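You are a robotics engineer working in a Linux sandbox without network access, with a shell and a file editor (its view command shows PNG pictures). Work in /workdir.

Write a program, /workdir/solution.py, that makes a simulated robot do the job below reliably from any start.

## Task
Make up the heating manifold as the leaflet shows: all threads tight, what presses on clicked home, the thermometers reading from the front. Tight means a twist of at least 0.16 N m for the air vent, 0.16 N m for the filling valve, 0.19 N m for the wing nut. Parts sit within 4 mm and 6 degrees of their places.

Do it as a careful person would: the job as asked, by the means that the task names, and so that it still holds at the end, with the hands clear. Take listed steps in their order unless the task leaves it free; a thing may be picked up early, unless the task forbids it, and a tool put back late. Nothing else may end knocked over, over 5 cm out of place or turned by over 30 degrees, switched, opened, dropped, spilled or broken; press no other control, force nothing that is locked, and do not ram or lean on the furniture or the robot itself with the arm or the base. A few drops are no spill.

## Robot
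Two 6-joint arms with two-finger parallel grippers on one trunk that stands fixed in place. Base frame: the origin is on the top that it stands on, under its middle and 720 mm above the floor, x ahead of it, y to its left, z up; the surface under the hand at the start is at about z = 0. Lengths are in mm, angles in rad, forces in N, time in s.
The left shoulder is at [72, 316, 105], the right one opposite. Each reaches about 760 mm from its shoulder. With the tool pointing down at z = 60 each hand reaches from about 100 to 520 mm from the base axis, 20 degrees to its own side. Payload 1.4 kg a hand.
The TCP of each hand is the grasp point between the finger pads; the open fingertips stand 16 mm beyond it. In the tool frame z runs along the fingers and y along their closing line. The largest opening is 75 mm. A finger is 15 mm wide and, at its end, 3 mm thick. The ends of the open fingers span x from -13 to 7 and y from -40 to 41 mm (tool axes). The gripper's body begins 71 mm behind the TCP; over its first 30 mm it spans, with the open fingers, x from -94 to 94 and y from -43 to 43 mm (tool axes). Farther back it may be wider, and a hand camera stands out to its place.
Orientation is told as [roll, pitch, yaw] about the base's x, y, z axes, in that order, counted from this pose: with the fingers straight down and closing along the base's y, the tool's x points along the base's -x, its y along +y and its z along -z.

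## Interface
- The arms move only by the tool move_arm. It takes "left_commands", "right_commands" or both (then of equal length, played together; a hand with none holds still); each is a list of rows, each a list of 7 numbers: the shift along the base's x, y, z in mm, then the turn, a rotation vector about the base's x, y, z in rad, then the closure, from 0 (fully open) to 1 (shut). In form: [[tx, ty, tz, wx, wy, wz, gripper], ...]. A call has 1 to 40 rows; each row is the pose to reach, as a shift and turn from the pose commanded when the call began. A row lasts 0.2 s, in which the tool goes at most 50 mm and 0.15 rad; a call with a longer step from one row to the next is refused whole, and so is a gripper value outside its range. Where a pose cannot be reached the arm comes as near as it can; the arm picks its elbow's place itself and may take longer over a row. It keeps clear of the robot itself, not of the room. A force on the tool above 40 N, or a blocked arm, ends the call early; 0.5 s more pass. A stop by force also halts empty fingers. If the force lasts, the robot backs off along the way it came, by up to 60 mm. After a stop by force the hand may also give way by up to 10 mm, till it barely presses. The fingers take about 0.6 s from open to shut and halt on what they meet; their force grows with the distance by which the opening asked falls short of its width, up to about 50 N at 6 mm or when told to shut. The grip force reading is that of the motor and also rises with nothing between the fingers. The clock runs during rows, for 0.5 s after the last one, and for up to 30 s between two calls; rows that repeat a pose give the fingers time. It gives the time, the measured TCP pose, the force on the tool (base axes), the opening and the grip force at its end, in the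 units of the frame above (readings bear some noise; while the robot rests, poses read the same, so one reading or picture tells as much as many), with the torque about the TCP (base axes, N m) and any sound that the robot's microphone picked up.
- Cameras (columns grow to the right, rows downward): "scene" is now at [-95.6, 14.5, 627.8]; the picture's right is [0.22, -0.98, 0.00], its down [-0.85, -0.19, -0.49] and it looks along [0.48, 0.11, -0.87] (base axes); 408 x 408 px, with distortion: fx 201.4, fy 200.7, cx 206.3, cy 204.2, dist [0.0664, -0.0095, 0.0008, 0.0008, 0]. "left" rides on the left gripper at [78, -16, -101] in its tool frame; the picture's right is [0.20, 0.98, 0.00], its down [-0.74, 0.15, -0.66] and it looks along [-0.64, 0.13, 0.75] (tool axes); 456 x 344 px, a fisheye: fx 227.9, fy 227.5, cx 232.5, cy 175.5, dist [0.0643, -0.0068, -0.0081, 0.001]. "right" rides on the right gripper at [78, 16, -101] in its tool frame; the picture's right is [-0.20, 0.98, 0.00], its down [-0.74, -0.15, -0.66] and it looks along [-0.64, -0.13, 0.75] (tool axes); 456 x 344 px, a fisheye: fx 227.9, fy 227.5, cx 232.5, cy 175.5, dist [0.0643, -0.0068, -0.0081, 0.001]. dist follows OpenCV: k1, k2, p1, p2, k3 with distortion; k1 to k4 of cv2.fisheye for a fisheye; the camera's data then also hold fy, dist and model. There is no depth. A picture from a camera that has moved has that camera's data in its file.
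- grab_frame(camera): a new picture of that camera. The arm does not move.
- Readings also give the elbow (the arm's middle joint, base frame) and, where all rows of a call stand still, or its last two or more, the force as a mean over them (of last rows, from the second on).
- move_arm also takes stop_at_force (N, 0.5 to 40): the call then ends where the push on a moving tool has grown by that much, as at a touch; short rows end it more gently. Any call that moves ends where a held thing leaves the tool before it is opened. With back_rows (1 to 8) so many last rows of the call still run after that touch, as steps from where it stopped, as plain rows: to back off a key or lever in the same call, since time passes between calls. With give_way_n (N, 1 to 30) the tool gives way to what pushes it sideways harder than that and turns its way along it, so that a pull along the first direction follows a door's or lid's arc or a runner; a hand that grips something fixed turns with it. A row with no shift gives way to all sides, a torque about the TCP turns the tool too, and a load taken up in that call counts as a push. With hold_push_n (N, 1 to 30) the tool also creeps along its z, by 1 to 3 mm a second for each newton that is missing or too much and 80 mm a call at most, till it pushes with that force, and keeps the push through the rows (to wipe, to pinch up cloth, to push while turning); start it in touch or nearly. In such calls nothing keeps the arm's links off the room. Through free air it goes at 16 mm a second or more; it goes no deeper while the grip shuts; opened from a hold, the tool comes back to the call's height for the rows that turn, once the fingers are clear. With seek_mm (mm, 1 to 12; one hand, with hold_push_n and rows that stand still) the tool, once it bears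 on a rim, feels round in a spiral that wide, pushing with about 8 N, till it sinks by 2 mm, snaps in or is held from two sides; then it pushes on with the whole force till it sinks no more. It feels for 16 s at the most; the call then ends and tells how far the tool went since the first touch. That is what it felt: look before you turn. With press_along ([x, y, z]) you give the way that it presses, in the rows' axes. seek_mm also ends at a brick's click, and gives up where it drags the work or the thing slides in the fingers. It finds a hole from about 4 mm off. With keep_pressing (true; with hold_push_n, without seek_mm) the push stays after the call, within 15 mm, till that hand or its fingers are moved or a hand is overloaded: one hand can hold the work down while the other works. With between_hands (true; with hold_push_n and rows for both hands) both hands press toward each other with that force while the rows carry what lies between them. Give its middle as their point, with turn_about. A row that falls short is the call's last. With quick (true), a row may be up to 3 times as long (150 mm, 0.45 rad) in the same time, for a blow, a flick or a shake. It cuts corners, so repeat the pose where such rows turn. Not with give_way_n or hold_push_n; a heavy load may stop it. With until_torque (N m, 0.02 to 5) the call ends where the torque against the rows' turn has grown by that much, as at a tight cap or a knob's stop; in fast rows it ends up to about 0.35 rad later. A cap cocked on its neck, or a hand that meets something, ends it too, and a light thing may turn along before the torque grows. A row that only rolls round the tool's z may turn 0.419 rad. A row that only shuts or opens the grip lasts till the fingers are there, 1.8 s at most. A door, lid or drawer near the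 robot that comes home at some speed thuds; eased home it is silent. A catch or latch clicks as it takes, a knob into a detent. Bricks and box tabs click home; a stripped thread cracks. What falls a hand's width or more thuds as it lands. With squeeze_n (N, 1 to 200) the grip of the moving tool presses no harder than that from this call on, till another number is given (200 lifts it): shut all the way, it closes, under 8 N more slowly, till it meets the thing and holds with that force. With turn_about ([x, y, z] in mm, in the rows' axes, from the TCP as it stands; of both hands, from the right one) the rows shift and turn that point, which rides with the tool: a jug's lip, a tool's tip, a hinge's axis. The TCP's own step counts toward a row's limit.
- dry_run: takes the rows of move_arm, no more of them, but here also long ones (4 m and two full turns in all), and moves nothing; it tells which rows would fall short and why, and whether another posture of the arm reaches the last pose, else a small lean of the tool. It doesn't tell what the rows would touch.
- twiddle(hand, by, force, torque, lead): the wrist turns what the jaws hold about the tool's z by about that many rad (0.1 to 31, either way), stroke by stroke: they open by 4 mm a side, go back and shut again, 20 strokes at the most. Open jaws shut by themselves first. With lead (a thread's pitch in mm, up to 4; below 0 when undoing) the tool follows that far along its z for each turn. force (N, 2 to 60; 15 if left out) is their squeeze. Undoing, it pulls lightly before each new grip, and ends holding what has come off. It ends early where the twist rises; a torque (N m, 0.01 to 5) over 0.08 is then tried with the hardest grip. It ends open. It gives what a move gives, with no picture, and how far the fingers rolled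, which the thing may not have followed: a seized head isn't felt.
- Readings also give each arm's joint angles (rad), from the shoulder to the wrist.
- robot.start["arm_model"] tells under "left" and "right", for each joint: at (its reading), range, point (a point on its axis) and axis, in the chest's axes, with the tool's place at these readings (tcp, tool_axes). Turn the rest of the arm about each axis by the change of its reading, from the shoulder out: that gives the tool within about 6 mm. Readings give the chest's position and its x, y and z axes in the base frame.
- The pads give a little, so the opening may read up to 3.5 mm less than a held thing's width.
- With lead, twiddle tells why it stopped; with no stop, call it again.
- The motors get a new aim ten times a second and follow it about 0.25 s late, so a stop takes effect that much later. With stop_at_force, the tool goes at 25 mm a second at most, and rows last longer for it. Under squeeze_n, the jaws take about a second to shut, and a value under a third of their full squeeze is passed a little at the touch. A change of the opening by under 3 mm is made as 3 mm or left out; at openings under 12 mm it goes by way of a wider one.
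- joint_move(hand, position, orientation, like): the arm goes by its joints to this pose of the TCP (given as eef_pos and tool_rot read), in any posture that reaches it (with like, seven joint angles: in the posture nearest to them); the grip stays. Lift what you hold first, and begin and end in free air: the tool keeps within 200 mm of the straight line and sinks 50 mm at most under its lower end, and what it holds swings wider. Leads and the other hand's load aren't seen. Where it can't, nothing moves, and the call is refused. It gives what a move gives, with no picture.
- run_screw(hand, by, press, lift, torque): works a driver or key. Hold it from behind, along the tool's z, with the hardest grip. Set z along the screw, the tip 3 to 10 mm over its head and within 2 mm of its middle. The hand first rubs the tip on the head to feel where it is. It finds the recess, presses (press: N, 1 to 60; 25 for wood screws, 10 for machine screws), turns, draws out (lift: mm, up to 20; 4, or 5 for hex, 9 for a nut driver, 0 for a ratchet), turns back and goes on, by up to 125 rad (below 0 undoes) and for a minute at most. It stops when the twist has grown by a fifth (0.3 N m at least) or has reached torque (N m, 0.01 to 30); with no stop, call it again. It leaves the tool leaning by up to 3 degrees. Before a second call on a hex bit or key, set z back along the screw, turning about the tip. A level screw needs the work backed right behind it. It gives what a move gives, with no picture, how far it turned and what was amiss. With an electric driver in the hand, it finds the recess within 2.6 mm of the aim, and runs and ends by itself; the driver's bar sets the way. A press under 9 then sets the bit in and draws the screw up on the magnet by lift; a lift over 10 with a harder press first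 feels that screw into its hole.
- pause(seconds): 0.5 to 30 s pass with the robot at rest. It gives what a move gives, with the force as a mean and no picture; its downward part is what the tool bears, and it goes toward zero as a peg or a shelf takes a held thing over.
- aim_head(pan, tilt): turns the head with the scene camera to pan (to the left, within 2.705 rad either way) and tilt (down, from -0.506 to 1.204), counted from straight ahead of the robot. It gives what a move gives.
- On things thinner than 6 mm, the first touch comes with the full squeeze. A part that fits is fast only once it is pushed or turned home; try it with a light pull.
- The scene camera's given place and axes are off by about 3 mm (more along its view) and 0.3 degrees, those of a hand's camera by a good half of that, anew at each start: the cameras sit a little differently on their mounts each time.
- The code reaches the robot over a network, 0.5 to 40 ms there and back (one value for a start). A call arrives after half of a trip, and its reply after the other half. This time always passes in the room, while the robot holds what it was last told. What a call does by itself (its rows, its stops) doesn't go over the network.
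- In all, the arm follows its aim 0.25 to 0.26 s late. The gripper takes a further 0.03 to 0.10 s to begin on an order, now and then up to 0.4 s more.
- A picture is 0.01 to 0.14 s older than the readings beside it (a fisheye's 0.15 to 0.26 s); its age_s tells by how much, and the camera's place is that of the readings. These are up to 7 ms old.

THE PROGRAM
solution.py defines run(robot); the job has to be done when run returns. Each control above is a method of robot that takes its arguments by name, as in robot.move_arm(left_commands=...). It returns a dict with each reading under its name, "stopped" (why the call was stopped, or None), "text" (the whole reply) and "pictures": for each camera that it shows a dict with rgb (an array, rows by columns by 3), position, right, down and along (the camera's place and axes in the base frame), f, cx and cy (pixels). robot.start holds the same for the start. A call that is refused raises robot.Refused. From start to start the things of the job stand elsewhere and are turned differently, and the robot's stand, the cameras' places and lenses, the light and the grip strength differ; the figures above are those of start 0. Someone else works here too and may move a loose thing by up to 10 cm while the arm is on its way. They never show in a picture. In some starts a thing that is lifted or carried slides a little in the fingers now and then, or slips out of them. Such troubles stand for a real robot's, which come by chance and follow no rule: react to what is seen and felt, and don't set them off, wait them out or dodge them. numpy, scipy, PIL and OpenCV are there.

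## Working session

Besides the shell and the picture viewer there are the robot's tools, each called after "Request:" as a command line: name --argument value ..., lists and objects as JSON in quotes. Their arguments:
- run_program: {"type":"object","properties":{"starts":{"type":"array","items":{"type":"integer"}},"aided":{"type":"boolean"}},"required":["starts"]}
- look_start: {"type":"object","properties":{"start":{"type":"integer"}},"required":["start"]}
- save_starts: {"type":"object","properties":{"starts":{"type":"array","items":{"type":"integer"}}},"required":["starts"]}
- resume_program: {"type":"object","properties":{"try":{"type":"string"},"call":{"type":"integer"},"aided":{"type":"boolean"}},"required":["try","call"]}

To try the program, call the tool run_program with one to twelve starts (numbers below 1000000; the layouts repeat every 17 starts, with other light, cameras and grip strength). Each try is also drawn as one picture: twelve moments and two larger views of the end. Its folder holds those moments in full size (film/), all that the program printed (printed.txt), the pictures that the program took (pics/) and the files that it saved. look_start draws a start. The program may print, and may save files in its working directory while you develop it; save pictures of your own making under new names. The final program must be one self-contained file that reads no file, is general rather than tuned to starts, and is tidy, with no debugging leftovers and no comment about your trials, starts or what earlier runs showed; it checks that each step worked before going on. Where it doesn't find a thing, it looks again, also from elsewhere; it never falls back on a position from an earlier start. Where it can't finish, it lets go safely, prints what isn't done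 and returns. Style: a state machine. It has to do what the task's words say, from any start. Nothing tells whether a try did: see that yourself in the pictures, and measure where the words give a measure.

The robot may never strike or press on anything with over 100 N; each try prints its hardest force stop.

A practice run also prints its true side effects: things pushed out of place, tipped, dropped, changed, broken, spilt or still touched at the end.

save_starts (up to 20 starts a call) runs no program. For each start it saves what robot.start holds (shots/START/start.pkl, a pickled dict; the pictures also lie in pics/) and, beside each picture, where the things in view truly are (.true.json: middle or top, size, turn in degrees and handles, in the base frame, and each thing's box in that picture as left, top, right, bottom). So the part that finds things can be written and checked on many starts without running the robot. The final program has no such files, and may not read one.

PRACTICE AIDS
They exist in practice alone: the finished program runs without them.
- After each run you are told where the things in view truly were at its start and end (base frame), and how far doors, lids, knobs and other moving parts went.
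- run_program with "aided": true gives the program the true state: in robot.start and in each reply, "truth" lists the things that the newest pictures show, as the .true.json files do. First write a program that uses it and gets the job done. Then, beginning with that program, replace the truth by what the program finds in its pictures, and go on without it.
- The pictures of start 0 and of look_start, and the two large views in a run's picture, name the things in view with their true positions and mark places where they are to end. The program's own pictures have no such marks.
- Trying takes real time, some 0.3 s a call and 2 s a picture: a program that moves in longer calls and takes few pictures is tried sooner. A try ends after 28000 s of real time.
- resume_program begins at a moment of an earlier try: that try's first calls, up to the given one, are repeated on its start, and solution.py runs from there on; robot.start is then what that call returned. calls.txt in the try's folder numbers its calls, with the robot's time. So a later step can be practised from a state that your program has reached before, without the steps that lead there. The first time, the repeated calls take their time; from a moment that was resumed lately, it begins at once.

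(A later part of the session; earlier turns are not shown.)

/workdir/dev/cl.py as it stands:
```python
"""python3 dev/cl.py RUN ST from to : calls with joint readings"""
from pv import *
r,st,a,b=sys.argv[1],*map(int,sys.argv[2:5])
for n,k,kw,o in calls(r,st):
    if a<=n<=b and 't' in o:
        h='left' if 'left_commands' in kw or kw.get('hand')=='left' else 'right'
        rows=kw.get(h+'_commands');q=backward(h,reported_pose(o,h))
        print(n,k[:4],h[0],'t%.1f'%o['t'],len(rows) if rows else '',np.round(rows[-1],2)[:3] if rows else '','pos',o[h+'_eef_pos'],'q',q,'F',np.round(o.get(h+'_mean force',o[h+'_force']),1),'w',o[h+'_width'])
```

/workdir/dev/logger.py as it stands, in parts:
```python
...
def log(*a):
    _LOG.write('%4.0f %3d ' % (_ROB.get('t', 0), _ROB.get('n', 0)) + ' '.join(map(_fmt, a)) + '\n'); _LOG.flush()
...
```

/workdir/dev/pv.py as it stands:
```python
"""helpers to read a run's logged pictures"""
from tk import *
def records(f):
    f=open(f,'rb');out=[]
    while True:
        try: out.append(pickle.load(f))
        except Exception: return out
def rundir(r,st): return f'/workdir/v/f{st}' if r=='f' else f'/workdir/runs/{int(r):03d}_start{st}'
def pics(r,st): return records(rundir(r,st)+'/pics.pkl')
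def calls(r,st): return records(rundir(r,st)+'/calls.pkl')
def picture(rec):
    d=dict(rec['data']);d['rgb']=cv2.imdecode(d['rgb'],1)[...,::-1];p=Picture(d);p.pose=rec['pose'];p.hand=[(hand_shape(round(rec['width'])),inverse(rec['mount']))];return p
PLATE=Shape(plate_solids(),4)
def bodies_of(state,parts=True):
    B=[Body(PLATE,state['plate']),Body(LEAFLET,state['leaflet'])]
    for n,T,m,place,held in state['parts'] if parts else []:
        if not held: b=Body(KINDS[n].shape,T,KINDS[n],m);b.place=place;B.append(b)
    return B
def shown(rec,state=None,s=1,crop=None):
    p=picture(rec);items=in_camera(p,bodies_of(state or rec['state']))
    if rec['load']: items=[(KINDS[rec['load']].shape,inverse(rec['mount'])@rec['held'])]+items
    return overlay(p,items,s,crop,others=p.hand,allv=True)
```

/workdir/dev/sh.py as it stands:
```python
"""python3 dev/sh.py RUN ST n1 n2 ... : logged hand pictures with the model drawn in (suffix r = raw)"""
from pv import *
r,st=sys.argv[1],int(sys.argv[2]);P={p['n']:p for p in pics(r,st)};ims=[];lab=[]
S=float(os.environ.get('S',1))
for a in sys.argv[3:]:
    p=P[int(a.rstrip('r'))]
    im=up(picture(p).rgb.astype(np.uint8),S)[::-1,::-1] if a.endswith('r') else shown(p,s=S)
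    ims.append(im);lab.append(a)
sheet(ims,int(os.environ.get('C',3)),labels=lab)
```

```bash
cd /workdir && cat > dev/lg.sh <<'EOF'
#!/bin/bash
# lg.sh RUN ST [from to] : compact log
f=$(printf "/workdir/runs/%03d_start%d/log.txt" $1 $2)
awk -v a=${3:-0} -v b=${4:-99999} '/^ *[0-9]+ +[0-9]+ /{n=$2} n>=a && n<=b' $f | grep -v "^  File\|^    [a-z~^]\|^     *[~^]\|^$\|Traceback" | sed 's/ sd \[.*\] w/ w/; s/  */ /g; s/0\.\([0-9][0-9][0-9]\)/.\1/g' | cut -c1-${W:-170}
EOF
chmod +x dev/lg.sh; dev/lg.sh 13 2 | grep -v "jog\|hold\|manifold sup 0.[789]\|remeasure\|checkpoint\|lifted"
```

```text
 221 120 missing ['wing nut']
 221 120 PLAN control unit [524 274 16.5] left cost 3.97 final True tilt .654
 234 127 lower 6.45 -> -1.22
 235 128 grip control unit miss [0.2 0.5 -0.0|-.010 .006 -.002] above -1.22 off [-1.0 0.7 -0.7|.010 .000 -.004] width 43.4 of 44 58.7
 241 133 manifold sup .872 n 308 off [4.8 2.4 -3.2|-.001 .003 .001]
 241 133 SEEN part-seat [-1.7 -9.2 38.8|-.041 -.054 -.006]
 244 135 manifold sup .824 n 288 off [4.0 1.4 -3.1|-.002 .003 -.001]
 244 135 SEEN part-seat [0.9 -2.9 16.4|-.017 -.023 -.001]
 255 141 steered [-0.0 0.6 -0.0|-.007 .014 -.001]
 257 142 lower 23.6 -> 9.81
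 258 143 lower 9.81 -> 9.59
 258 143 lowered [0.1 -2.2 7.6|-.003 -.015 -.002] force [-4.83 2.48 1.3]
 258 144 manifold sup .813 n 259 off [3.5 -0.1 -3.5|-.005 .005 -.004]
 258 144 SEEN part-seat [0.8 -0.1 7.6|-.002 -.016 -.000]
 261 145 press 4 [-0.4 0.0 8.7|-.001 -.014 .002] F [-1.3 0.33 -0.73] M [-0.03 -0.05 0.02] w 43.4
 262 146 press 8 [-0.9 0.9 3.2|.007 -.007 .003] F [-1.4 0.87 5.14] M [-0.12 0.13 -0.01] w 43.4
 263 147 press 12 [-2.2 1.9 1.3|.013 -.002 .004] F [0 -0.01 7.64] M [-0.24 0.14 0.02] w 43.4
 265 148 press 16 [-3.0 2.7 -0.6|.014 .004 .004] F [2.3 -1.34 14.8] M [-0.1 0.07 0.04] w 43.4
 266 149 ! move_arm heard: snap
 266 149 press 20 [-4.2 2.6 -3.2|.016 .010 .004] F [3.96 -2.92 17.3] M [0.13 0.65 -0.15] w 43.4
 266 150 manifold sup .844 n 256 off [-0.1 2.1 -7.1|.010 .021 -.000]
 266 150 SEEN part-seat [-0.1 0.1 1.5|-.002 -.003 -.000]
 269 151 eased [-1.1 -0.1 2.5|-.001 -.002 .001] F [-3.24 2.1 -4.04] M [-0.29 -0.41 0.08] w 43.4
 269 152 manifold sup .837 n 255 off [2.6 -0.0 -3.1|-.002 .005 -.005]
 269 152 SEEN part-seat [-0.0 0.1 1.6|-.002 -.002 -.001]
 273 155 manifold sup .859 n 402 off [2.9 -1.4 -0.9|-.003 -.004 -.005]
 273 155 seated control unit sup .815 n 137 in plate [114.0 0.4 6.6|-.004 .006 .001]
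 273 155 PLAN red bar [221 169 25.9] left cost 1.38 final True tilt .524
 286 163 lower 2.39 -> .928
 288 164 grip red bar miss [0.9 0.4 -0.0|.022 .040 .001] above .928 off [1.0 1.3 0.4|.037 .026 -.024] width 36.1 of 36 58.4
 294 169 manifold sup .947 n 182 off [-2.1 2.3 -3.2|.003 .001 -.002]
 294 169 SEEN part-seat [8.7 -5.4 57.8|-.077 -.082 -.009]
 297 171 manifold sup .956 n 240 off [-0.9 2.8 -3.6|.002 .001 .001]
 297 171 SEEN part-seat [5.7 -4.1 36.6|-.051 -.040 -.006]
 307 177 steered [-1.8 0.5 -0.0|.021 .001 .001]
 310 178 lower 40.6 -> 5.09
 312 179 lower 5.09 -> 5.46
 312 179 lowered [-0.4 -1.2 3.5|-.010 .019 -.002] force [-0.82 0.7 -5.44]
 312 180 manifold sup .772 n 208 off [-1.0 2.3 -3.1|-.003 -.002 .001]
 312 180 SEEN part-seat [-0.0 -0.4 2.2|-.000 .025 -.004]
 314 181 press 4 [-0.8 -0.5 2.6|-.001 .026 -.003] F [0.66 -0.27 -4.61] M [-0.04 -0.05 0.02] w 35.8
 316 182 press 8 [-1.5 2.0 -0.5|.009 .032 .001] F [0.67 -0.29 -2.88] M [-0.37 -0.08 0.12] w 35.8
 316 183 manifold sup .743 n 203 off [-1.5 3.2 -3.9|-.002 .002 .002]
 316 183 SEEN part-seat [-0.1 1.8 0.8|.006 .008 -.004]
 319 184 eased [-0.1 3.4 1.9|.006 .009 .000] F [-0.42 0.56 -6.29] M [0.02 -0.02 0.03] w 35.8
 319 185 manifold sup .699 n 187 off [-1.1 3.6 -2.6|-.003 .001 .003]
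 319 185 SEEN part-seat [0.3 2.2 1.0|.004 .001 -.004]
 324 188 manifold sup .805 n 531 off [1.1 2.5 -0.7|-.005 -.000 .003]
 324 188 seated red bar sup .925 n 255 in plate [54.9 1.9 21.3|.006 .007 -.001]
 324 188 PLAN blue bar [168 -222 25.9] left cost 6.02 final False tilt .393
 332 192 ! move_arm left hand out of reach, approached as far as the arm can: row 7 (row 7: the arm would meet the other arm; short by 12.0 mm and .017 rad)
 332 192 TROUBLE the left arm was stopped (it fell short)
 332 192 PLAN blue bar [169 -220 28.3] left cost 6.02 final False tilt .398
 335 197 ! move_arm left hand out of reach, approached as far as the arm can: row 5 (row 5: the arm would meet the other arm; short by 6.0 mm and .017 rad)
 335 197 TROUBLE the left arm was stopped (it fell short)
 335 197 PLAN blue bar [166 -220 29] left cost 6.02 final False tilt 0.4
 339 202 ! move_arm left hand out of reach, approached as far as the arm can: row 3 (row 3: the arm would meet the other arm; short by 6.0 mm and .017 rad)
 339 202 TROUBLE the left arm was stopped (it fell short)
 339 202 PLAN blue bar [166 -220 28.1] left cost 6.02 final False tilt .398
 342 207 ! move_arm left hand out of reach, approached as far as the arm can: row 3 (row 3: the arm would meet the other arm; short by 4.0 mm and .017 rad)
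 342 207 TROUBLE the left arm was stopped (it fell short)
 342 207 PLAN blue bar [166 -220 28] left cost 6.02 final False tilt .397
 346 212 ! move_arm left hand out of reach, approached as far as the arm can: row 5 (row 5: the arm would meet the other arm; short by 9.0 mm and .017 rad)
 346 212 TROUBLE the left arm was stopped (it fell short)
 346 212 PLAN blue bar [167 -220 28.6] left cost 6.02 final False tilt .398
 350 217 ! move_arm left hand out of reach, approached as far as the arm can: row 3 (row 3: the arm would meet the other arm; short by 5.0 mm and .017 rad)
 350 217 TROUBLE the left arm was stopped (it fell short)
TypeError: cannot unpack non-iterable NoneType object
 350 217 PLAN clamp [493 -426 8.53] right cost .304 final True tilt .393
 367 227 lower 6.8 -> 1.91
 368 228 lower 1.91 -> .828
 370 229 grip clamp miss [0.8 -1.2 -0.0|.006 .022 .003] above .828 off [-0.5 -2.3 1.0|-.005 .026 -.002] width 19 of 20 58.6
 376 234 manifold sup .806 n 490 off [0.7 -3.1 0.0|.004 -.005 -.003]
 376 234 SEEN part-seat [-2.9 8.0 40.6|.064 -.035 .026]
 382 236 manifold sup .794 n 518 off [0.8 -2.8 -0.9|.008 -.007 .001]
 382 236 SEEN part-seat [-1.2 1.6 31.9|.026 -.035 .008]
 394 242 steered [0.5 -0.6 -0.0|.000 .034 -.007]
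 397 243 lower 35.4 -> 2.98
 399 244 lower 2.98 -> 2.68
 399 244 lowered [-0.3 1.8 0.7|-.028 -.011 .009] force [-1.71 -2.28 1.34]
 399 245 manifold sup .698 n 441 off [-0.6 -1.2 -1.2|.007 -.002 .002]
 399 245 SEEN part-seat [1.1 -0.3 1.1|-.024 -.019 .004]
 403 246 press 4 [1.0 0.1 1.5|-.025 -.018 .004] F [0.73 0.43 3.84] M [0.04 -0.17 0.04] w 19
 404 247 press 8 [0.4 -0.1 0.3|-.026 -.016 .006] F [-0.16 -0.54 5.88] M [0.09 -0.27 0.04] w 19
 404 248 manifold sup .706 n 447 off [-1.2 -1.5 -1.8|.006 .002 .003]
 404 248 SEEN part-seat [1.3 0.0 0.9|-.024 -.021 .003]
 408 249 eased [1.9 -0.4 2.6|-.023 -.022 .003] F [0.4 0.43 -0.75] M [-0.04 0 -0.02] w 19
 408 250 manifold sup .703 n 444 off [0.3 -1.8 -0.1|.010 -.004 .001]
 408 250 SEEN part-seat [1.3 0.1 0.9|-.024 -.021 .003]
 414 253 manifold sup .787 n 525 off [0.7 -2.2 -0.1|.003 -.006 -.003]
 414 253 seated clamp sup .907 n 67.1 in plate [0.3 120.6 48.2|-.063 -.017 3.140]
 414 253 PLAN clamp [239 -529 8.53] right cost 0 final True tilt 0
 428 260 lower 6.02 -> .559
 429 261 grip clamp miss [0.1 -1.1 -0.0|.024 .002 -.014] above .559 off [0.2 -1.7 0.6|-.026 .001 .014] width 19 of 20 58.7
 435 266 manifold sup .801 n 541 off [-0.2 -3.4 0.1|.002 .001 .001]
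 435 266 SEEN part-seat [2.0 3.5 48.1|.036 -.120 .010]
 440 268 manifold sup .802 n 487 off [-0.5 -1.8 0.0|.004 -.004 .004]
 440 268 SEEN part-seat [0.9 1.8 31.5|.018 -.080 .013]
 452 274 steered [0.1 -0.6 -0.0|-.007 .052 -.003]
 455 275 lower 34.5 -> 4.3
 456 276 lower 4.3 -> 4.09
 456 276 lowered [-1.2 1.5 2.1|-.008 -.003 .004] force [-2.56 -0.89 2.86]
 456 277 manifold sup .815 n 396 off [-1.4 -1.0 -0.9|.004 -.006 .006]
 456 277 SEEN part-seat [-0.5 0.4 2.5|-.007 .001 .003]
 460 278 press 4 [0.0 0.5 3.3|-.008 -.002 .003] F [-0.46 -0.16 2.97] M [-0.01 -0.12 0.01] w 19
 462 279 press 8 [-0.3 0.0 2.5|-.011 .000 .003] F [-0.05 0 6] M [-0.08 -0.21 -0.04] w 19
 462 280 manifold sup .834 n 405 off [-1.2 -1.5 -1.2|.002 -.007 .006]
 462 280 SEEN part-seat [-0.4 0.4 2.4|-.008 -.000 .003]
 467 281 eased [-0.6 0.6 3.9|-.009 -.000 .004] F [0.28 0.14 -0.68] M [-0.03 -0.03 0.03] w 19
 467 282 manifold sup .826 n 399 off [-1.6 -0.8 0.3|.005 -.007 .006]
 467 282 SEEN part-seat [-0.3 0.4 2.4|-.009 -.003 .003]
 472 285 manifold sup .805 n 585 off [-1.4 -0.3 -0.1|-.002 -.006 .006]
 472 285 seated clamp sup 0.85 n 97 in plate [0.1 -119.6 48.4|-.004 -.011 .002]
 472 285 PLAN flow meter [419 183 28.1] left cost .418 final True tilt .393
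 489 294 lower 8.49 -> 0.31
 491 295 grip flow meter miss [-0.3 -0.5 -0.0|-.001 -.005 .008] above 0.31 off [0.2 0.5 0.3|-.007 -.003 -.009] width 26 of 28 59.2
 497 300 manifold sup .674 n 433 off [-1.0 0.0 -1.6|-.002 -.003 -.005]
 497 300 base sup .894 n 154 off [-0.0 0.1 0.3|-.000 .002 -.000]
 497 300 SEEN part-seat [3.9 -0.2 33.3|-.057 -.058 .009]
 502 302 manifold sup .646 n 402 off [0.6 1.6 -1.7|-.003 -.005 -.001]
 502 302 base sup .943 n 145 off [-0.1 0.1 0.3|-.000 .006 .000]
 502 302 SEEN part-seat [1.5 -0.7 18.5|-.033 -.019 .040]
 508 304 steered [.084 -.182 -.001 .016 -.006 -.067]
 511 305 lower 22.3 -> 9.2
 512 306 lower 9.2 -> 9.29
 512 306 lowered [-0.1 -0.2 7.3|-.018 .007 .066] force [-0.67 0.47 4.77]
 512 307 manifold sup .586 n 349 off [0.2 1.5 -2.1|-.003 -.002 -.002]
 512 307 base sup .919 n 119 off [-0.3 0.2 0.4|.000 .009 .001]
 512 307 SEEN part-seat [0.5 0.5 7.4|-.020 .002 .065]
 517 308 press 4 [0.1 0.4 8.2|-.022 .001 .066] F [-1.08 0.44 2.53] M [-0.04 -0.04 0] w 26
 518 309 press 8 [0.2 0.4 8.0|-.021 .003 .066] F [1.31 -0.63 7.7] M [-0.1 -0.01 0.02] w 26
 520 310 press 12 [-0.5 0.5 6.6|-.019 .005 .065] F [2.08 -1.11 13.3] M [-0.08 -0.02 0.04] w 26
 521 311 press 16 [-1.2 1.1 5.0|-.016 .009 .064] F [1.56 -0.89 16.8] M [-0.14 -0.02 -0.04] w 26
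 522 312 press 20 [-3.1 1.8 2.6|-.011 .017 .065] F [1.22 -0.72 19.8] M [-0.16 -0.01 0.01] w 26
 524 313 press 24 [-3.8 2.0 1.2|-.009 .019 .064] F [0.14 -0.04 22.9] M [-0.22 -0.09 0.02] w 26
 525 314 press 28 [-4.0 2.8 -3.6|-.002 .028 .066] F [2.04 -1.46 26.5] M [-0.27 -0.08 0.03] w 26
 526 315 press 32 [-4.1 2.6 -5.5|-.002 .032 .063] F [3.3 -2.14 31.2] M [-0.24 -0.13 0.08] w 26
 526 316 manifold sup .596 n 365 off [-6.5 5.0 -14.7|.016 .029 -.004]
 526 316 base sup .847 n 125 off [-0.1 0.1 0.3|-.000 .004 .000]
 526 316 SEEN part-seat [1.0 -8.0 1.4|.100 .018 .063]
 533 317 eased [0.6 -7.5 2.1|.099 .015 .065] F [0.25 -0.41 1.86] M [0.04 0.03 0.02] w 26
 533 318 manifold sup .594 n 359 off [0.4 2.1 -2.0|-.001 -.003 -.002]
 533 318 base sup .868 n 122 off [-0.2 0.1 0.3|-.000 .006 .000]
 533 318 SEEN part-seat [0.9 -2.2 2.9|.117 .024 .067]
 541 321 manifold sup .619 n 453 off [1.2 2.4 -1.0|-.000 -.002 .002]
 541 321 base sup .816 n 144 off [-.056 .004 .199 -0 .004 .001]
 541 321 seated flow meter sup .023 n 1.24 in plate [54.8 77.2 58.8|-.001 -.002 -1.309]
 541 321 PLAN actuator [298 -270 20.3] right cost 5.45 final False tilt .795
 562 330 lower 8.58 -> 1.11
 564 331 grip actuator miss [-0.5 1.1 -0.0|.007 .012 .017] above 1.11 off [-0.1 1.4 1.7|-.030 -.006 .004] width 38.6 of 40 58.9
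 580 340 lower 10.7 -> 4.22
 581 341 lower 4.22 -> 4.88
 581 341 set down actuator miss [-1.3 -0.9 -0.0|.000 .015 -.009] above 4.88 force [-0.65 -0.07 4.93]
 585 344 PLAN actuator [281 -267 26.2] right cost .092 final True tilt .126
 600 352 lower 8.13 -> .422
 602 353 grip actuator miss [1.1 -0.5 -0.0|-.005 .002 -.015] above .422 off [-1.0 -0.9 0.6|.008 .005 .015] width 38.5 of 40 59.1
 607 358 manifold sup .751 n 375 off [-2.3 1.1 1.2|.003 .002 .003]
 607 358 base sup .551 n 130 off [-1.8 0.4 -0.1|-.000 -.003 .001]
 607 358 SEEN part-seat [0.8 4.6 27.7|.130 -.101 .008]
 611 360 base sup 0.55 n 116 off [-1.1 0.1 -0.1|-.001 -.005 -.000]
 611 360 SEEN part-seat [-1.1 1.8 16.5|.074 -.059 -.001]
 623 366 steered [-0.2 -0.8 -0.0|-.036 .028 .046]
 626 367 lower 19.1 -> 3.46
 628 368 lower 3.46 -> 3.29
 628 368 lowered [-0.3 0.6 1.3|-.000 -.003 -.042] force [-0.97 -1.49 7.51]
 628 369 base sup .484 n 94.4 off [.161 -.024 .019 -0 -.002 -.003]
 628 369 SEEN part-seat [-0.1 0.2 3.1|.001 .005 -.046]
 631 370 press 4 [0.4 -0.2 3.7|-.003 .004 -.044] F [-0.03 -0.51 5.58] M [-0.06 -0.07 -0.02] w 38.5
 632 371 press 8 [0.5 -1.0 3.4|-.004 .005 -.046] F [0.1 0.33 7.05] M [-0.04 -0.07 0.04] w 38.5
 634 372 press 12 [0.5 -1.4 3.1|-.006 .004 -.046] F [0.38 0.65 11.8] M [-0.06 -0.07 0.01] w 38.5
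 635 373 press 16 [0.2 -1.9 2.8|-.008 .006 -.047] F [0.38 -0.13 15.6] M [-0.06 -0.08 0.01] w 38.5
 636 374 press 20 [-1.0 -2.7 1.6|-.014 .010 -.044] F [0.55 0.49 19.2] M [-0.04 -0.06 -0.02] w 38.5
 637 375 ! move_arm heard: snap
 637 375 press 24 [-2.2 -4.5 -1.8|-.022 .018 -.045] F [-0.74 1.74 22.2] M [-0.06 -0.13 -0.02] w 38.5
 637 376 manifold sup .716 n 260 off [-4.2 -1.6 -8.3|-.013 .009 .006]
 637 376 base sup .502 n 98 off [-.045 -.139 .123 -.001 -.004 -.002]
 637 376 SEEN part-seat [0.0 -0.2 1.4|-.006 -.001 -.044]
 641 377 eased [-0.2 -1.1 1.8|-.009 .006 -.045] F [0.03 -0.48 -0.14] M [0.03 -0.1 -0.05] w 38.5
 641 378 manifold sup .727 n 264 off [-1.7 2.8 -0.7|.001 -.003 .007]
 641 378 base sup .491 n 95.8 off [-.027 .044 .122 -.001 -.004 -.001]
 641 378 SEEN part-seat [0.2 -0.2 1.5|-.003 .004 -.045]
 647 381 manifold sup .812 n 494 off [-2.6 1.2 0.2|.001 .008 .002]
 647 381 base sup .493 n 97.4 off [-0.6 1.1 -0.1|-.000 -.002 .003]
 647 381 seated actuator sup .918 n 114 in plate [-231.8 -94.3 40.4|-.008 -.020 .265]
 647 381 PLAN red thermometer [477 154 13.7] left cost .228 final True tilt .135
 658 386 TROUBLE the red thermometer is not where it was
 658 386 PLAN red thermometer [477 154 13.7] left cost 0.06 final True tilt .134
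ValueError: list.remove(x): x not in list
 660 389 PLAN filling valve [437 440 15] left cost 5.66 final False tilt .654
 663 392 TROUBLE the filling valve is not where it was
 663 392 PLAN filling valve [437 440 15] left cost 5.66 final False tilt .654
ValueError: list.remove(x): x not in list
 665 395 PLAN wing nut [735 296 8.54] left cost 22.4 final False tilt .797
 672 398 TROUBLE the wing nut is not where it was
 672 398 PLAN wing nut [735 296 8.54] left cost 22.4 final False tilt .797
ValueError: list.remove(x): x not in list
 674 401 PLAN air vent [555 366 14.3] left cost 10.4 final False tilt .243
 684 408 lower 7.3 -> 3.01
 686 409 lower 3.01 -> -3.01
 687 410 grip air vent miss [0.4 -0.6 -0.0|-.003 .010 .005] above -3.01 off [-1.0 -1.2 -2.9|-.003 .006 -.006] width 31.6 of 33 58.9
 701 418 lower 10.4 -> .565
 701 418 set down air vent miss [1.4 0.6 -0.0|-.002 .003 .003] above .565 force [-1.73 -0.51 0.46]
 705 421 PLAN air vent [485 375 15.1] left cost 5.77 final False tilt .797
 713 425 TROUBLE the air vent is not where it was
 713 425 PLAN air vent [485 375 15.1] left cost 5.72 final False tilt .797
ValueError: list.remove(x): x not in list
```

```bash
cd /workdir && for s in 4 6 1; do echo "== $s"; W=135 dev/lg.sh 13 $s | grep "PLAN\|TROUBLE\|Trouble\|Error\|seated\|lowered\|heard\|missing\|eased\|set down\|!" | sed 's/force \[.*//; s/ F \[.*//' ; done
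```

```text
== 4
 224 121 missing ['wing nut']
 224 121 PLAN control unit [598 216 16.5] left cost 13.6 final False tilt 0.15
 233 124 TROUBLE the control unit lies otherwise than thought
 233 124 PLAN control unit [645 252 18.9] left cost 14.8 final False tilt .505
 273 147 set down control unit miss [1.9 -9.1 -0.0|-.041 -.015 .006] above 15 
 276 150 PLAN control unit [134 112 19.1] left cost 4.97 final False tilt .008
 300 166 set down control unit miss [-1.7 -0.9 -0.0|-.001 -.003 -.018] above 5.48 
 304 169 PLAN control unit [182 -150 19.7] left cost 5.66 final False tilt .007
 332 186 set down control unit miss [0.2 1.8 -0.0|.008 .005 .017] above 6.87 
 336 189 PLAN control unit [130 95.9 21] left cost 4.92 final False tilt .002
 367 207 set down control unit miss [2.5 -0.8 -0.0|-.010 -.012 .008] above 4.32 
ValueError: min() iterable argument is empty
 371 210 PLAN red bar [237 106 29.4] right cost 2.14 final True tilt .259
 416 233 lowered [-1.1 -0.1 3.6|.002 -.011 -.001] 
 421 238 eased [-1.5 0.1 3.4|.002 -.008 -.003]
 425 242 seated red bar sup .814 n 280 in plate [54.6 0.2 21.1|.006 .011 .001]
 425 242 PLAN blue bar [187 -486 25.9] right cost 1.33 final True tilt .524
 471 265 lowered [-0.9 -0.5 1.8|-.007 .003 .001] 
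 486 270 eased [0.7 -1.9 1.5|-.005 -.010 -.008]
 495 274 seated blue bar sup .715 n 164 in plate [-55.0 -1.5 20.8|-.002 .001 -.004]
 495 274 PLAN clamp [441 -448 8.53] right cost .034 final True tilt .131
 542 299 lowered [-2.0 0.6 3.7|-.006 .015 .001] 
 553 304 eased [-0.7 -0.6 5.4|-.003 .001 -.004]
 561 308 seated clamp sup .738 n 66.2 in plate [-0.5 119.8 48.8|-.011 -.006 -3.140]
 561 308 PLAN clamp [569 -476 8.53] right cost .304 final True tilt .393
 601 330 lowered [1.2 -0.5 2.8|.004 -.040 -.005] 
 612 335 eased [0.5 -0.8 4.5|.003 -.037 -.010]
 619 339 seated clamp sup .808 n 62.4 in plate [1.4 -120.7 49.1|-.040 .005 3.126]
 619 339 PLAN flow meter [336 153 27.8] right cost .422 final True tilt .396
 619 339 TROUBLE the right arm has no clear way
 619 339 PLAN flow meter [336 153 27.8] right cost .422 final True tilt .396
 619 339 TROUBLE the right arm has no clear way
 619 339 PLAN flow meter [336 153 27.8] right cost .422 final True tilt .396
 619 339 TROUBLE the right arm has no clear way
 619 339 PLAN flow meter [336 153 27.8] right cost .422 final True tilt .396
 619 339 TROUBLE the right arm has no clear way
 619 339 PLAN flow meter [336 153 27.8] right cost .422 final True tilt .396
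 619 339 TROUBLE the right arm has no clear way
 619 339 PLAN flow meter [336 153 27.8] right cost .422 final True tilt .396
 619 339 TROUBLE the right arm has no clear way
TypeError: cannot unpack non-iterable NoneType object
 619 339 PLAN actuator [246 -614 20.3] right cost 5.57 final False tilt .795
 668 359 set down actuator miss [1.7 0.6 -0.0|-.008 .008 -.010] above 7.91 
 672 362 PLAN actuator [251 -557 29.4] right cost .101 final True tilt .128
 718 386 lowered [-0.3 0.1 1.9|.007 -.017 .054] 
 730 393 ! move_arm heard: snap
 736 395 eased [0.1 -0.2 0.5|.004 -.011 .054]
 743 399 seated actuator sup .841 n 127 in plate [-55.2 -76.0 59.9|.016 -.011 .261]
 743 399 PLAN red thermometer [452 56.2 13.1] left cost .376 final True tilt .262
<run_path>.Trouble: the left arm has no clear way
 774 414 PLAN filling valve [443 228 15] left cost 5.58 final False tilt .785
 777 417 TROUBLE the filling valve is not where it was
 777 417 PLAN filling valve [443 228 15] left cost 5.63 final False tilt .785
ValueError: list.remove(x): x not in list
ValueError: min() iterable argument is empty
 780 420 PLAN air vent [507 134 15.1] left cost 10.2 final False tilt .004
 812 439 set down air vent miss [2.4 -0.4 -0.0|.003 .010 .002] above 9.42 
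 815 442 PLAN air vent [486 242 15.2] left cost 6.34 final False tilt .798
 846 460 set down air vent miss [-0.2 -0.6 -0.0|-.011 .009 -.002] above 2.79 
<run_path>.Trouble: the air vent is not where it was
== 6
 240 124 missing []
 240 124 PLAN control unit [527 177 16.5] left cost 6.61 final True tilt .654
 270 141 lowered [-0.1 -1.4 2.9|.013 -.001 -.002] 
 278 148 ! move_arm heard: snap
 282 150 eased [-0.4 1.2 1.8|-.000 .002 .002]
 286 154 seated control unit sup .984 n 150 in plate [113.8 0.6 6.4|.001 .013 .001]
 286 154 PLAN red bar [216 183 25.9] left cost 6 final False tilt .393
 312 171 set down red bar miss [-0.7 1.0 -0.0|.010 .011 .001] above 3.47 
 315 174 PLAN red bar [256 198 26.9] left cost 1.59 final True tilt .522
 362 198 lowered [0.4 -1.6 3.2|.021 -.002 -.000] 
 368 203 eased [0.3 -1.3 2.5|.004 -.002 -.000]
 373 207 seated red bar sup .853 n 213 in plate [54.5 0.4 21.2|-.003 .012 .005]
 373 207 PLAN blue bar [219 -288 25.9] right cost 5.74 final False tilt .524
 385 211 ! move_arm right hand out of reach, approached as far as the arm can: row 18 (row 18: the arm would meet the robot's body; sho
 385 211 TROUBLE the right arm was stopped (it fell short)
 385 211 PLAN blue bar [219 -288 25.9] right cost 1.39 final True tilt .524
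 424 229 lowered [-0.1 5.6 13.5|.034 .001 .003] 
 435 234 eased [1.5 7.6 15.8|.092 -.007 .005]
 443 238 seated blue bar sup .161 n 36.4 in plate [-55.8 -1.4 22.6|-.046 .026 .002]
 443 238 PLAN clamp [583 -349 8.53] right cost .475 final True tilt .393
<run_path>.Trouble: the manifold cannot be made out
 471 254 PLAN clamp [397 77.2 93.3] right cost .373 final True tilt .437
 473 257 TROUBLE the clamp is not where it was
 473 257 PLAN clamp [397 77.2 93.3] right cost .373 final True tilt .437
ValueError: list.remove(x): x not in list
 474 260 PLAN flow meter [355 150 28] right cost 1.59 final True tilt .394
 480 263 TROUBLE the flow meter is not where it was
 480 263 PLAN flow meter [355 150 28] right cost 1.59 final True tilt .394
ValueError: list.remove(x): x not in list
 482 266 PLAN actuator [476 -405 20.3] right cost 5.41 final False tilt .795
 518 285 set down actuator miss [1.8 -1.4 -0.0|-.012 -.021 .003] above 24 
<run_path>.Trouble: the actuator is not where it was
 521 288 PLAN red thermometer [411 160 13.1] left cost 0.22 final True tilt .131
<run_path>.Trouble: the manifold cannot be made out
 553 307 PLAN filling valve [265 445 15] left cost 5.72 final False tilt .785
 558 310 TROUBLE the filling valve is not where it was
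 558 310 PLAN filling valve [265 445 15] left cost 5.72 final False tilt .785
ValueError: list.remove(x): x not in list
 560 313 PLAN wing nut [492 -533 8.54] right cost 6.17 final False tilt .785
 590 333 set down wing nut miss [-0.0 -0.8 -0.0|.007 -.010 -.007] above 8.2 
 593 336 PLAN wing nut [429 -527 11.1] right cost 0 final True tilt .003
 600 340 TROUBLE the wing nut is not where it was
 600 340 PLAN wing nut [429 -527 11.1] right cost 0 final True tilt .003
ValueError: list.remove(x): x not in list
 602 343 PLAN air vent [546 316 16.8] left cost 6.3 final False tilt .795
 632 362 set down air vent miss [0.2 1.4 -0.0|.003 .003 -.020] above .754 
 636 365 PLAN air vent [228 126 30.4] left cost 4.49 final False tilt .003
 644 368 TROUBLE the air vent is not where it was
 644 368 PLAN air vent [228 126 30.4] left cost 4.38 final False tilt .003
 673 385 set down air vent miss [0.2 0.7 -0.0|.015 .000 .000] above .566 
ValueError: list.remove(x): x not in list
== 1
 230 121 missing []
 230 121 PLAN control unit [474 424 16.5] left cost 6.25 final True tilt .654
 270 144 lowered [-1.5 -1.0 3.1|.004 -.006 -.004] 
 276 149 ! move_arm heard: snap
 279 151 eased [-0.5 2.2 0.8|.001 .001 .008]
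 283 155 seated control unit sup 0.95 n 159 in plate [113.6 0.5 6.9|.000 .018 .004]
 283 155 PLAN red bar [210 184 25.9] left cost 1.53 final True tilt .524
 318 177 lowered [-2.3 0.6 3.4|.010 .007 -.004] 
 324 182 eased [-1.1 2.3 2.6|.007 .009 -.005]
 327 186 seated red bar sup .873 n 234 in plate [54.2 2.2 20.8|.006 .021 -.003]
ValueError: min() iterable argument is empty
 327 186 PLAN clamp [404 -311 8.53] right cost 4.72 final False tilt 0
 361 204 set down clamp miss [3.2 1.6 -0.0|-.009 -.003 -.019] above 4.56 
 364 207 PLAN clamp [202 49.4 10.8] right cost .302 final True tilt .389
 399 230 lowered [-1.0 0.8 23.6|.023 -.036 .004] 
 410 235 eased [-1.5 0.8 28.3|.023 -.040 .003]
 417 239 seated clamp sup .678 n 56.6 in plate [0.3 120.3 51.0|-.012 .054 .013]
 417 239 PLAN clamp [536 -317 8.53] right cost .029 final True tilt 0
 452 259 lowered [-1.1 -0.1 2.0|.007 .013 .004] 
 461 264 eased [-0.7 -0.1 4.3|.003 .002 .001]
 466 268 seated clamp sup .825 n 97 in plate [0.4 -120.2 46.1|-.061 -.002 3.138]
 466 268 PLAN flow meter [319 199 29.5] left cost .434 final True tilt .389
 472 270 TROUBLE the left arm has no clear way
 472 270 PLAN flow meter [319 199 29.5] left cost .434 final True tilt .389
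 472 270 TROUBLE the left arm has no clear way
 472 270 PLAN flow meter [319 199 29.5] left cost .434 final True tilt .389
 472 270 TROUBLE the left arm has no clear way
 472 270 PLAN flow meter [319 199 29.5] left cost .434 final True tilt .389
 472 270 TROUBLE the left arm has no clear way
 472 270 PLAN flow meter [319 199 29.5] left cost .434 final True tilt .389
 472 270 TROUBLE the left arm has no clear way
 472 270 PLAN flow meter [319 199 29.5] left cost .434 final True tilt .389
 472 270 TROUBLE the left arm has no clear way
TypeError: cannot unpack non-iterable NoneType object
 472 270 PLAN actuator [325 -410 24.5] right cost 0.1 final True tilt .131
 514 288 lowered [2.7 -1.5 11.3|.014 .032 .118] 
<run_path>.Trouble: the manifold cannot be made out
 520 291 PLAN red thermometer [417 182 13.1] left cost .375 final True tilt .131
 562 316 lowered [-0.2 -0.2 9.1|.015 -.006 .003] 
 580 327 eased [0.8 1.9 9.8|.016 -.008 .008]
 587 331 seated red thermometer sup .078 n 3.76 in plate [55.8 164.2 62.0|-.015 .009 -.005]
 587 331 PLAN filling valve [494 213 15] left cost 7.52 final False tilt .654
 594 334 TROUBLE the filling valve is not where it was
 594 334 PLAN filling valve [494 213 15] left cost 7.52 final False tilt .654
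ValueError: list.remove(x): x not in list
 596 337 PLAN wing nut [219 -78.7 8.54] left cost 7.7 final False tilt .785
 606 341 TROUBLE the wing nut is not where it was
ValueError: min() iterable argument is empty
 606 341 PLAN air vent [592 293 16.8] left cost 11.1 final False tilt .383
 650 356 set down air vent miss [0.2 1.3 0.0|.011 .001 .006] above -.006 
 653 359 PLAN air vent [456 476 15.2] left cost 5.88 final False tilt .794
 658 362 TROUBLE the air vent is not where it was
 658 362 PLAN air vent [456 476 15.2] left cost 5.83 final False tilt .794
 686 380 set down air vent miss [-2.5 1.2 0.0|.012 .010 -.008] above 1.37 
ValueError: list.remove(x): x not in list
```

```bash
cd /workdir/dev && export OMP_NUM_THREADS=1 && S=1.2 C=3 python3 sh.py 13 2 302 307 316r 386 392 425; cd ..; dev/lg.sh 13 2 382 425 | grep remeas
```

```text
 658 386 remeasure red thermometer merit 0 sup 1 n 15.2 moved [1.1 -0.5 -0.0|-.000 -.000 -.064]
 660 389 remeasure red thermometer merit 0 sup 0 n 0 moved [-2.2 -2.9 -0.1|.000 .000 -.028]
 663 392 remeasure flow meter merit 0 sup .177 n 5.78 moved [2.2 1.2 -0.1|.000 .000 -.170]
 663 392 remeasure filling valve merit .156 sup .842 n 57.2 moved [-2.8 1.7 -0.4|.000 -.000 .043]
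 665 395 remeasure flow meter merit 0 sup .063 n 2 moved [0.6 -0.1 0.0|-.000 -.000 .006]
 665 395 remeasure filling valve merit .141 sup .851 n 58.1 moved [-3.3 1.4 -1.1|.001 -.001 .048]
 672 398 remeasure wing nut merit .156 sup .426 n 19 moved [12.4 0.3 0.8|-.085 .031 -.076]
 674 401 remeasure wing nut merit .052 sup .303 n 13.3 moved [12.2 3.0 0.9|-.112 .042 -.033]
 678 404 remeasure air vent merit .442 sup .732 n 72.4 moved [1.8 -0.4 -0.1|-.001 .001 -.003]
 680 406 remeasure air vent merit .412 sup .712 n 83.5 moved [-0.3 -1.4 -0.0|-.001 .001 .029]
 705 421 remeasure flow meter merit 0 sup .193 n 7.98 moved [6.5 -3.1 -0.1|-.000 -.000 -.109]
 705 421 remeasure air vent merit .536 sup 0.8 n 84.3 moved [8.4 1.4 -1.6|-.002 -.001 .025]
 713 425 remeasure flow meter merit 0 sup .043 n 3 moved [1.8 1.9 -0.1|-.000 -.000 -.026]
 713 425 remeasure air vent merit 0.09 sup .636 n 94.6 moved [0.9 -0.9 -0.8|-.001 -.001 -.022]
```

View /workdir/v/a.png

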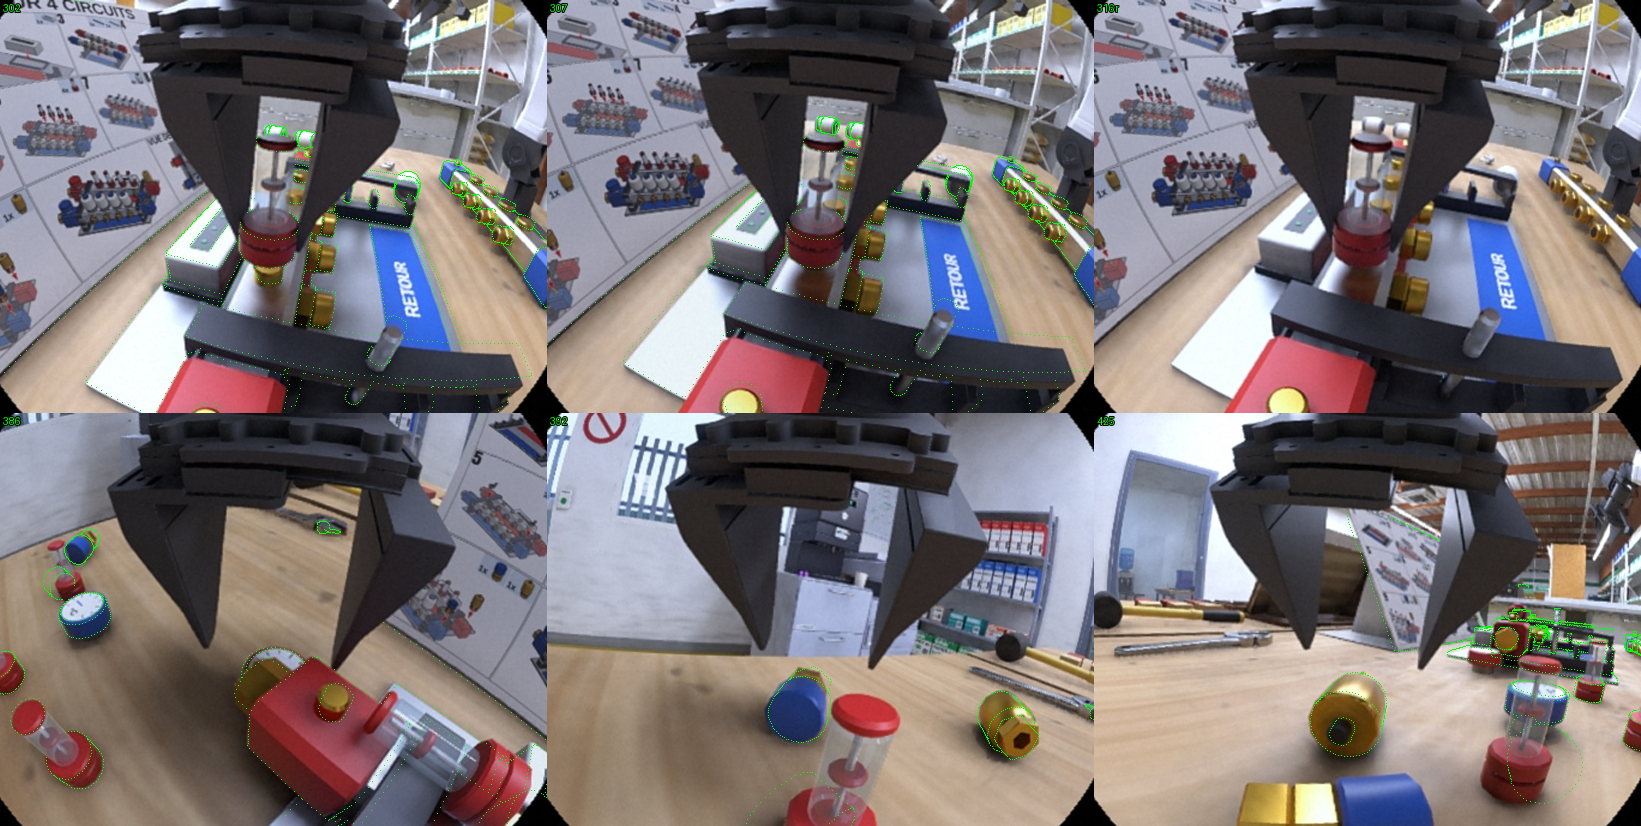

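```bash
cd /workdir && W=150 dev/lg.sh 13 6 212 232 | grep -v "remeas\|lifted"; W=150 dev/lg.sh 13 6 266 288 | grep -v "lifted";  W=150 dev/lg.sh 13 6 333 340; cd dev;  export OMP_NUM_THREADS=1; python3 - <<'EOF'
from pv import *
print([p['n'] for p in pics(13,6) if 215<p['n']<345])
print([p['n'] for p in pics(13,1) if 290<p['n']<335])
EOF
```

```text
 392 218 jog [0 0 0 -26.9 -15.5 0] [1.3 2.6 -3.1|-28.024 -14.011 .545]
 394 219 lower 9.21 -> -.059
 396 220 grip blue bar miss [-0.6 0.2 -0.0|-.001 .033 .002] above -.059 off [-0.4 -0.2 0.1|-.029 .004 .014] width 36 of 36 55.3
 399 222 hold blue bar sup .621 n 124 moved [-0.1 0.5 -0.2|-.013 -.001 .007] w 35.6
 405 225 hold blue bar sup 0.57 n 110 moved [-.007 .078 -.061 -.001 -0 -0] w 35.6
 405 225 manifold sup .751 n 149 off [-1.9 -6.1 -1.9|-.003 .010 -.005]
 405 225 SEEN part-seat [5.5 9.7 47.1|.073 -.104 .019]
 413 227 hold blue bar sup .632 n 120 moved [.042 .019 -.028 -.001 -0 .001] w 35.6
 413 227 manifold sup .764 n 197 off [-1.8 -4.4 -1.4|-.003 .005 -.001]
 413 227 SEEN part-seat [2.3 2.2 31.2|.041 -.049 .002]
 413 227 steered [-0.6 -0.8 -0.0|-.020 .018 -.001]
 421 228 lower 33.2 -> 15.9
 424 229 lower 15.9 -> 15.5
 424 229 lowered [-0.1 5.6 13.5|.034 .001 .003] force [-3.62 -4.17 4.3]
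 424 230 hold blue bar sup .659 n 139 moved [-0.9 -0.2 0.8|.009 -.049 -.005] w 35.6
 424 230 manifold sup .706 n 203 off [-3.1 -4.2 -2.6|-.003 .003 -.004]
 424 230 SEEN part-seat [0.9 5.9 14.4|.080 -.008 .007]
 426 231 press 4 [1.3 6.7 15.8|.083 -.007 .009] F [-0.61 -0.46 -0.69] M [-0.17 0.03 0.01] w 35.6
 428 232 press 8 [1.8 5.4 15.1|.080 -.007 .005] F [0.31 0.67 2.01] M [-0.13 0.07 0.01] w 35.6
 482 266 remeasure red thermometer merit 0 sup 0 n 0 moved [-0.3 0.6 0.0|-.000 .000 .000]
 482 266 remeasure flow meter merit 0 sup .099 n 2.48 moved [2.4 2.0 0.3|-.000 -.000 .000]
 482 266 remeasure flow meter merit 0 sup 0 n 0 moved [-0.2 0.2 0.0|-.000 -.000 -.000]
ValueError: list.remove(x): x not in list
 482 266 checkpoint 266
 482 266 PLAN actuator [476 -405 20.3] right cost 5.41 final False tilt .795
 491 269 remeasure actuator merit .365 sup .778 n 77 moved [-2.1 1.5 1.2|-.009 .001 -.011]
 491 269 remeasure actuator merit 0.35 sup .969 n 132 moved [0.2 1.4 2.2|.002 -.008 .007]
 491 269 remeasure actuator merit .758 sup 0.91 n 119 moved [-4.5 3.1 1.8|-.010 -.004 -.037]
 493 271 remeasure actuator merit .123 sup .636 n 24.8 moved [0.2 -1.3 0.1|-.000 -.000 .017]
 495 272 jog [2.6 0.0 0.0|.000 .000 22.596] [2.2 -3.9 2.1|3.437 2.698 27.162]
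 497 273 lower 7.07 -> 1.95
 498 274 lower 1.95 -> -.023
 500 275 grip actuator miss [1.3 0.4 -0.0|-.020 -.001 -.002] above -.023 off [0.3 2.0 -0.2|.007 -.018 -.002] width 38.9 of 40 54.7
 502 277 hold actuator sup .702 n 92.5 moved [0.9 -0.3 -1.9|.005 -.005 .005] w 38.9
 507 280 hold actuator sup .883 n 120 moved [-1.2 -0.0 1.3|.000 -.000 -.001] w 38.9
 511 282 jog [0 0 0 -31.2 0 0] [-1.2 -1.7 -1.9|-7.206 -1.861 5.382]
 513 283 jog [0 0 0 -22.9 0 0] [0.5 -0.4 -0.6|-6.512 .588 3.731]
 515 284 lower 24.4 -> 23
 518 285 lower 23 -> 24
 518 285 set down actuator miss [1.8 -1.4 -0.0|-.012 -.021 .003] above 24 force [-3.78 -0.66 12.2]
 521 288 remeasure wing nut merit 0 sup 0 n 0 moved [-0 0 0 0 0 -0]
 521 288 remeasure actuator merit 0 sup 0 n 0 moved [.147 -.014 .019 0 -0 -.001]
<run_path>.Trouble: the actuator is not where it was
 521 288 checkpoint 288
 521 288 PLAN red thermometer [411 160 13.1] left cost 0.22 final True tilt .131
 590 333 lower 8.29 -> 8.2
 590 333 set down wing nut miss [-0.0 -0.8 -0.0|.007 -.010 -.007] above 8.2 force [-2.27 0.37 3.28]
 593 336 remeasure wing nut merit .314 sup .562 n 19.3 moved [-2.2 -3.2 0.1|.001 -.003 .053]
 593 336 PLAN wing nut [429 -527 11.1] right cost 0 final True tilt .003
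 600 340 remeasure wing nut merit .227 sup 0.56 n 24.4 moved [0.7 0.9 0.3|-.001 .000 -.033]
 600 340 TROUBLE the wing nut is not where it was
 600 340 PLAN wing nut [429 -527 11.1] right cost 0 final True tilt .003
[217, 222, 225, 227, 230, 233, 235, 238, 241, 243, 249, 252, 257, 260, 263, 266, 269, 271, 277, 280, 288, 293, 295, 300, 303, 305, 310, 313, 318, 320, 326, 329, 336, 340, 343]
[296, 298, 304, 307, 309, 317, 326, 328, 331, 334]
```

```bash
cd /workdir/dev; export OMP_NUM_THREADS=1; S=1.1 C=3 python3 sh.py 13 6 227 271 280 288 329 340; python3 cl.py 13 6 277 286 | cut -c1-170;  python3 cl.py 13 6 226 229 | cut -c1-170
```

```text
279 move r t506.9 22 [  7.08 -35.69 -29.01] pos [474.9, -437.9, 54.1] q [-0.667  0.524  1.801  0.641  0.775  1.843] F [ 0.  -0.1 -0.3] w 38.9
281 move r t509.1 8 [  4.13  -2.46 -15.68] pos [475.5, -437.3, 51.2] q [-0.667  0.538  1.796  0.645  0.765  1.851] F [-4.   0.8  7.8] w 38.9
282 move r t511.0 7 [ 3.43 -4.4  22.28] pos [476.9, -438.9, 52.9] q [-0.668  0.537  1.794  0.638  0.763  1.856] F [-0.4 -0.4  2. ] w 38.9
283 move r t512.8 6 [ 0.82 -1.16  1.61] pos [478.0, -439.6, 53.4] q [-0.668  0.536  1.794  0.631  0.763  1.86 ] F [-0.5 -0.7  1.4] w 38.9
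284 move r t515.3 10 [ -9.17   7.42 -35.97] pos [478.2, -441.2, 51.9] q [-0.673  0.552  1.783  0.644  0.748  1.87 ] F [-3.9 -0.1 11.9] w 38.9
285 move r t517.6 9 [-0.01 -1.42 -2.2 ] pos [478.4, -443.1, 52.7] q [-0.681  0.565  1.768  0.663  0.726  1.875] F [-3.8 -0.7 12.2] w 38.9
286 move r t519.0 4 [ 3.82 -5.76 32.73] pos [480.0, -444.0, 55.2] q [-0.681  0.563  1.767  0.654  0.718  1.881] F [ 0.5 -0.4  2.1] w 54.7
226 move r t413.4 10 [ -3.15  -7.21 -14.45] pos [342.2, -57.4, 81.2] q [ 0.588  0.14   1.895  0.696  1.112 -0.8  ] F [-1.2 -0.4 -5.8] w 35.6
228 move r t421.3 12 [ -3.4   -1.27 -31.88] pos [341.0, -54.6, 63.4] q [ 0.589  0.195  1.894  0.685  1.096 -0.795] F [-3.  -1.9  1.5] w 35.6
229 move r t423.5 8 [ 0.11  4.37 -1.69] pos [340.7, -54.2, 63.0] q [ 0.589  0.197  1.894  0.683  1.093 -0.794] F [-3.6 -4.2  4.3] w 35.6
```

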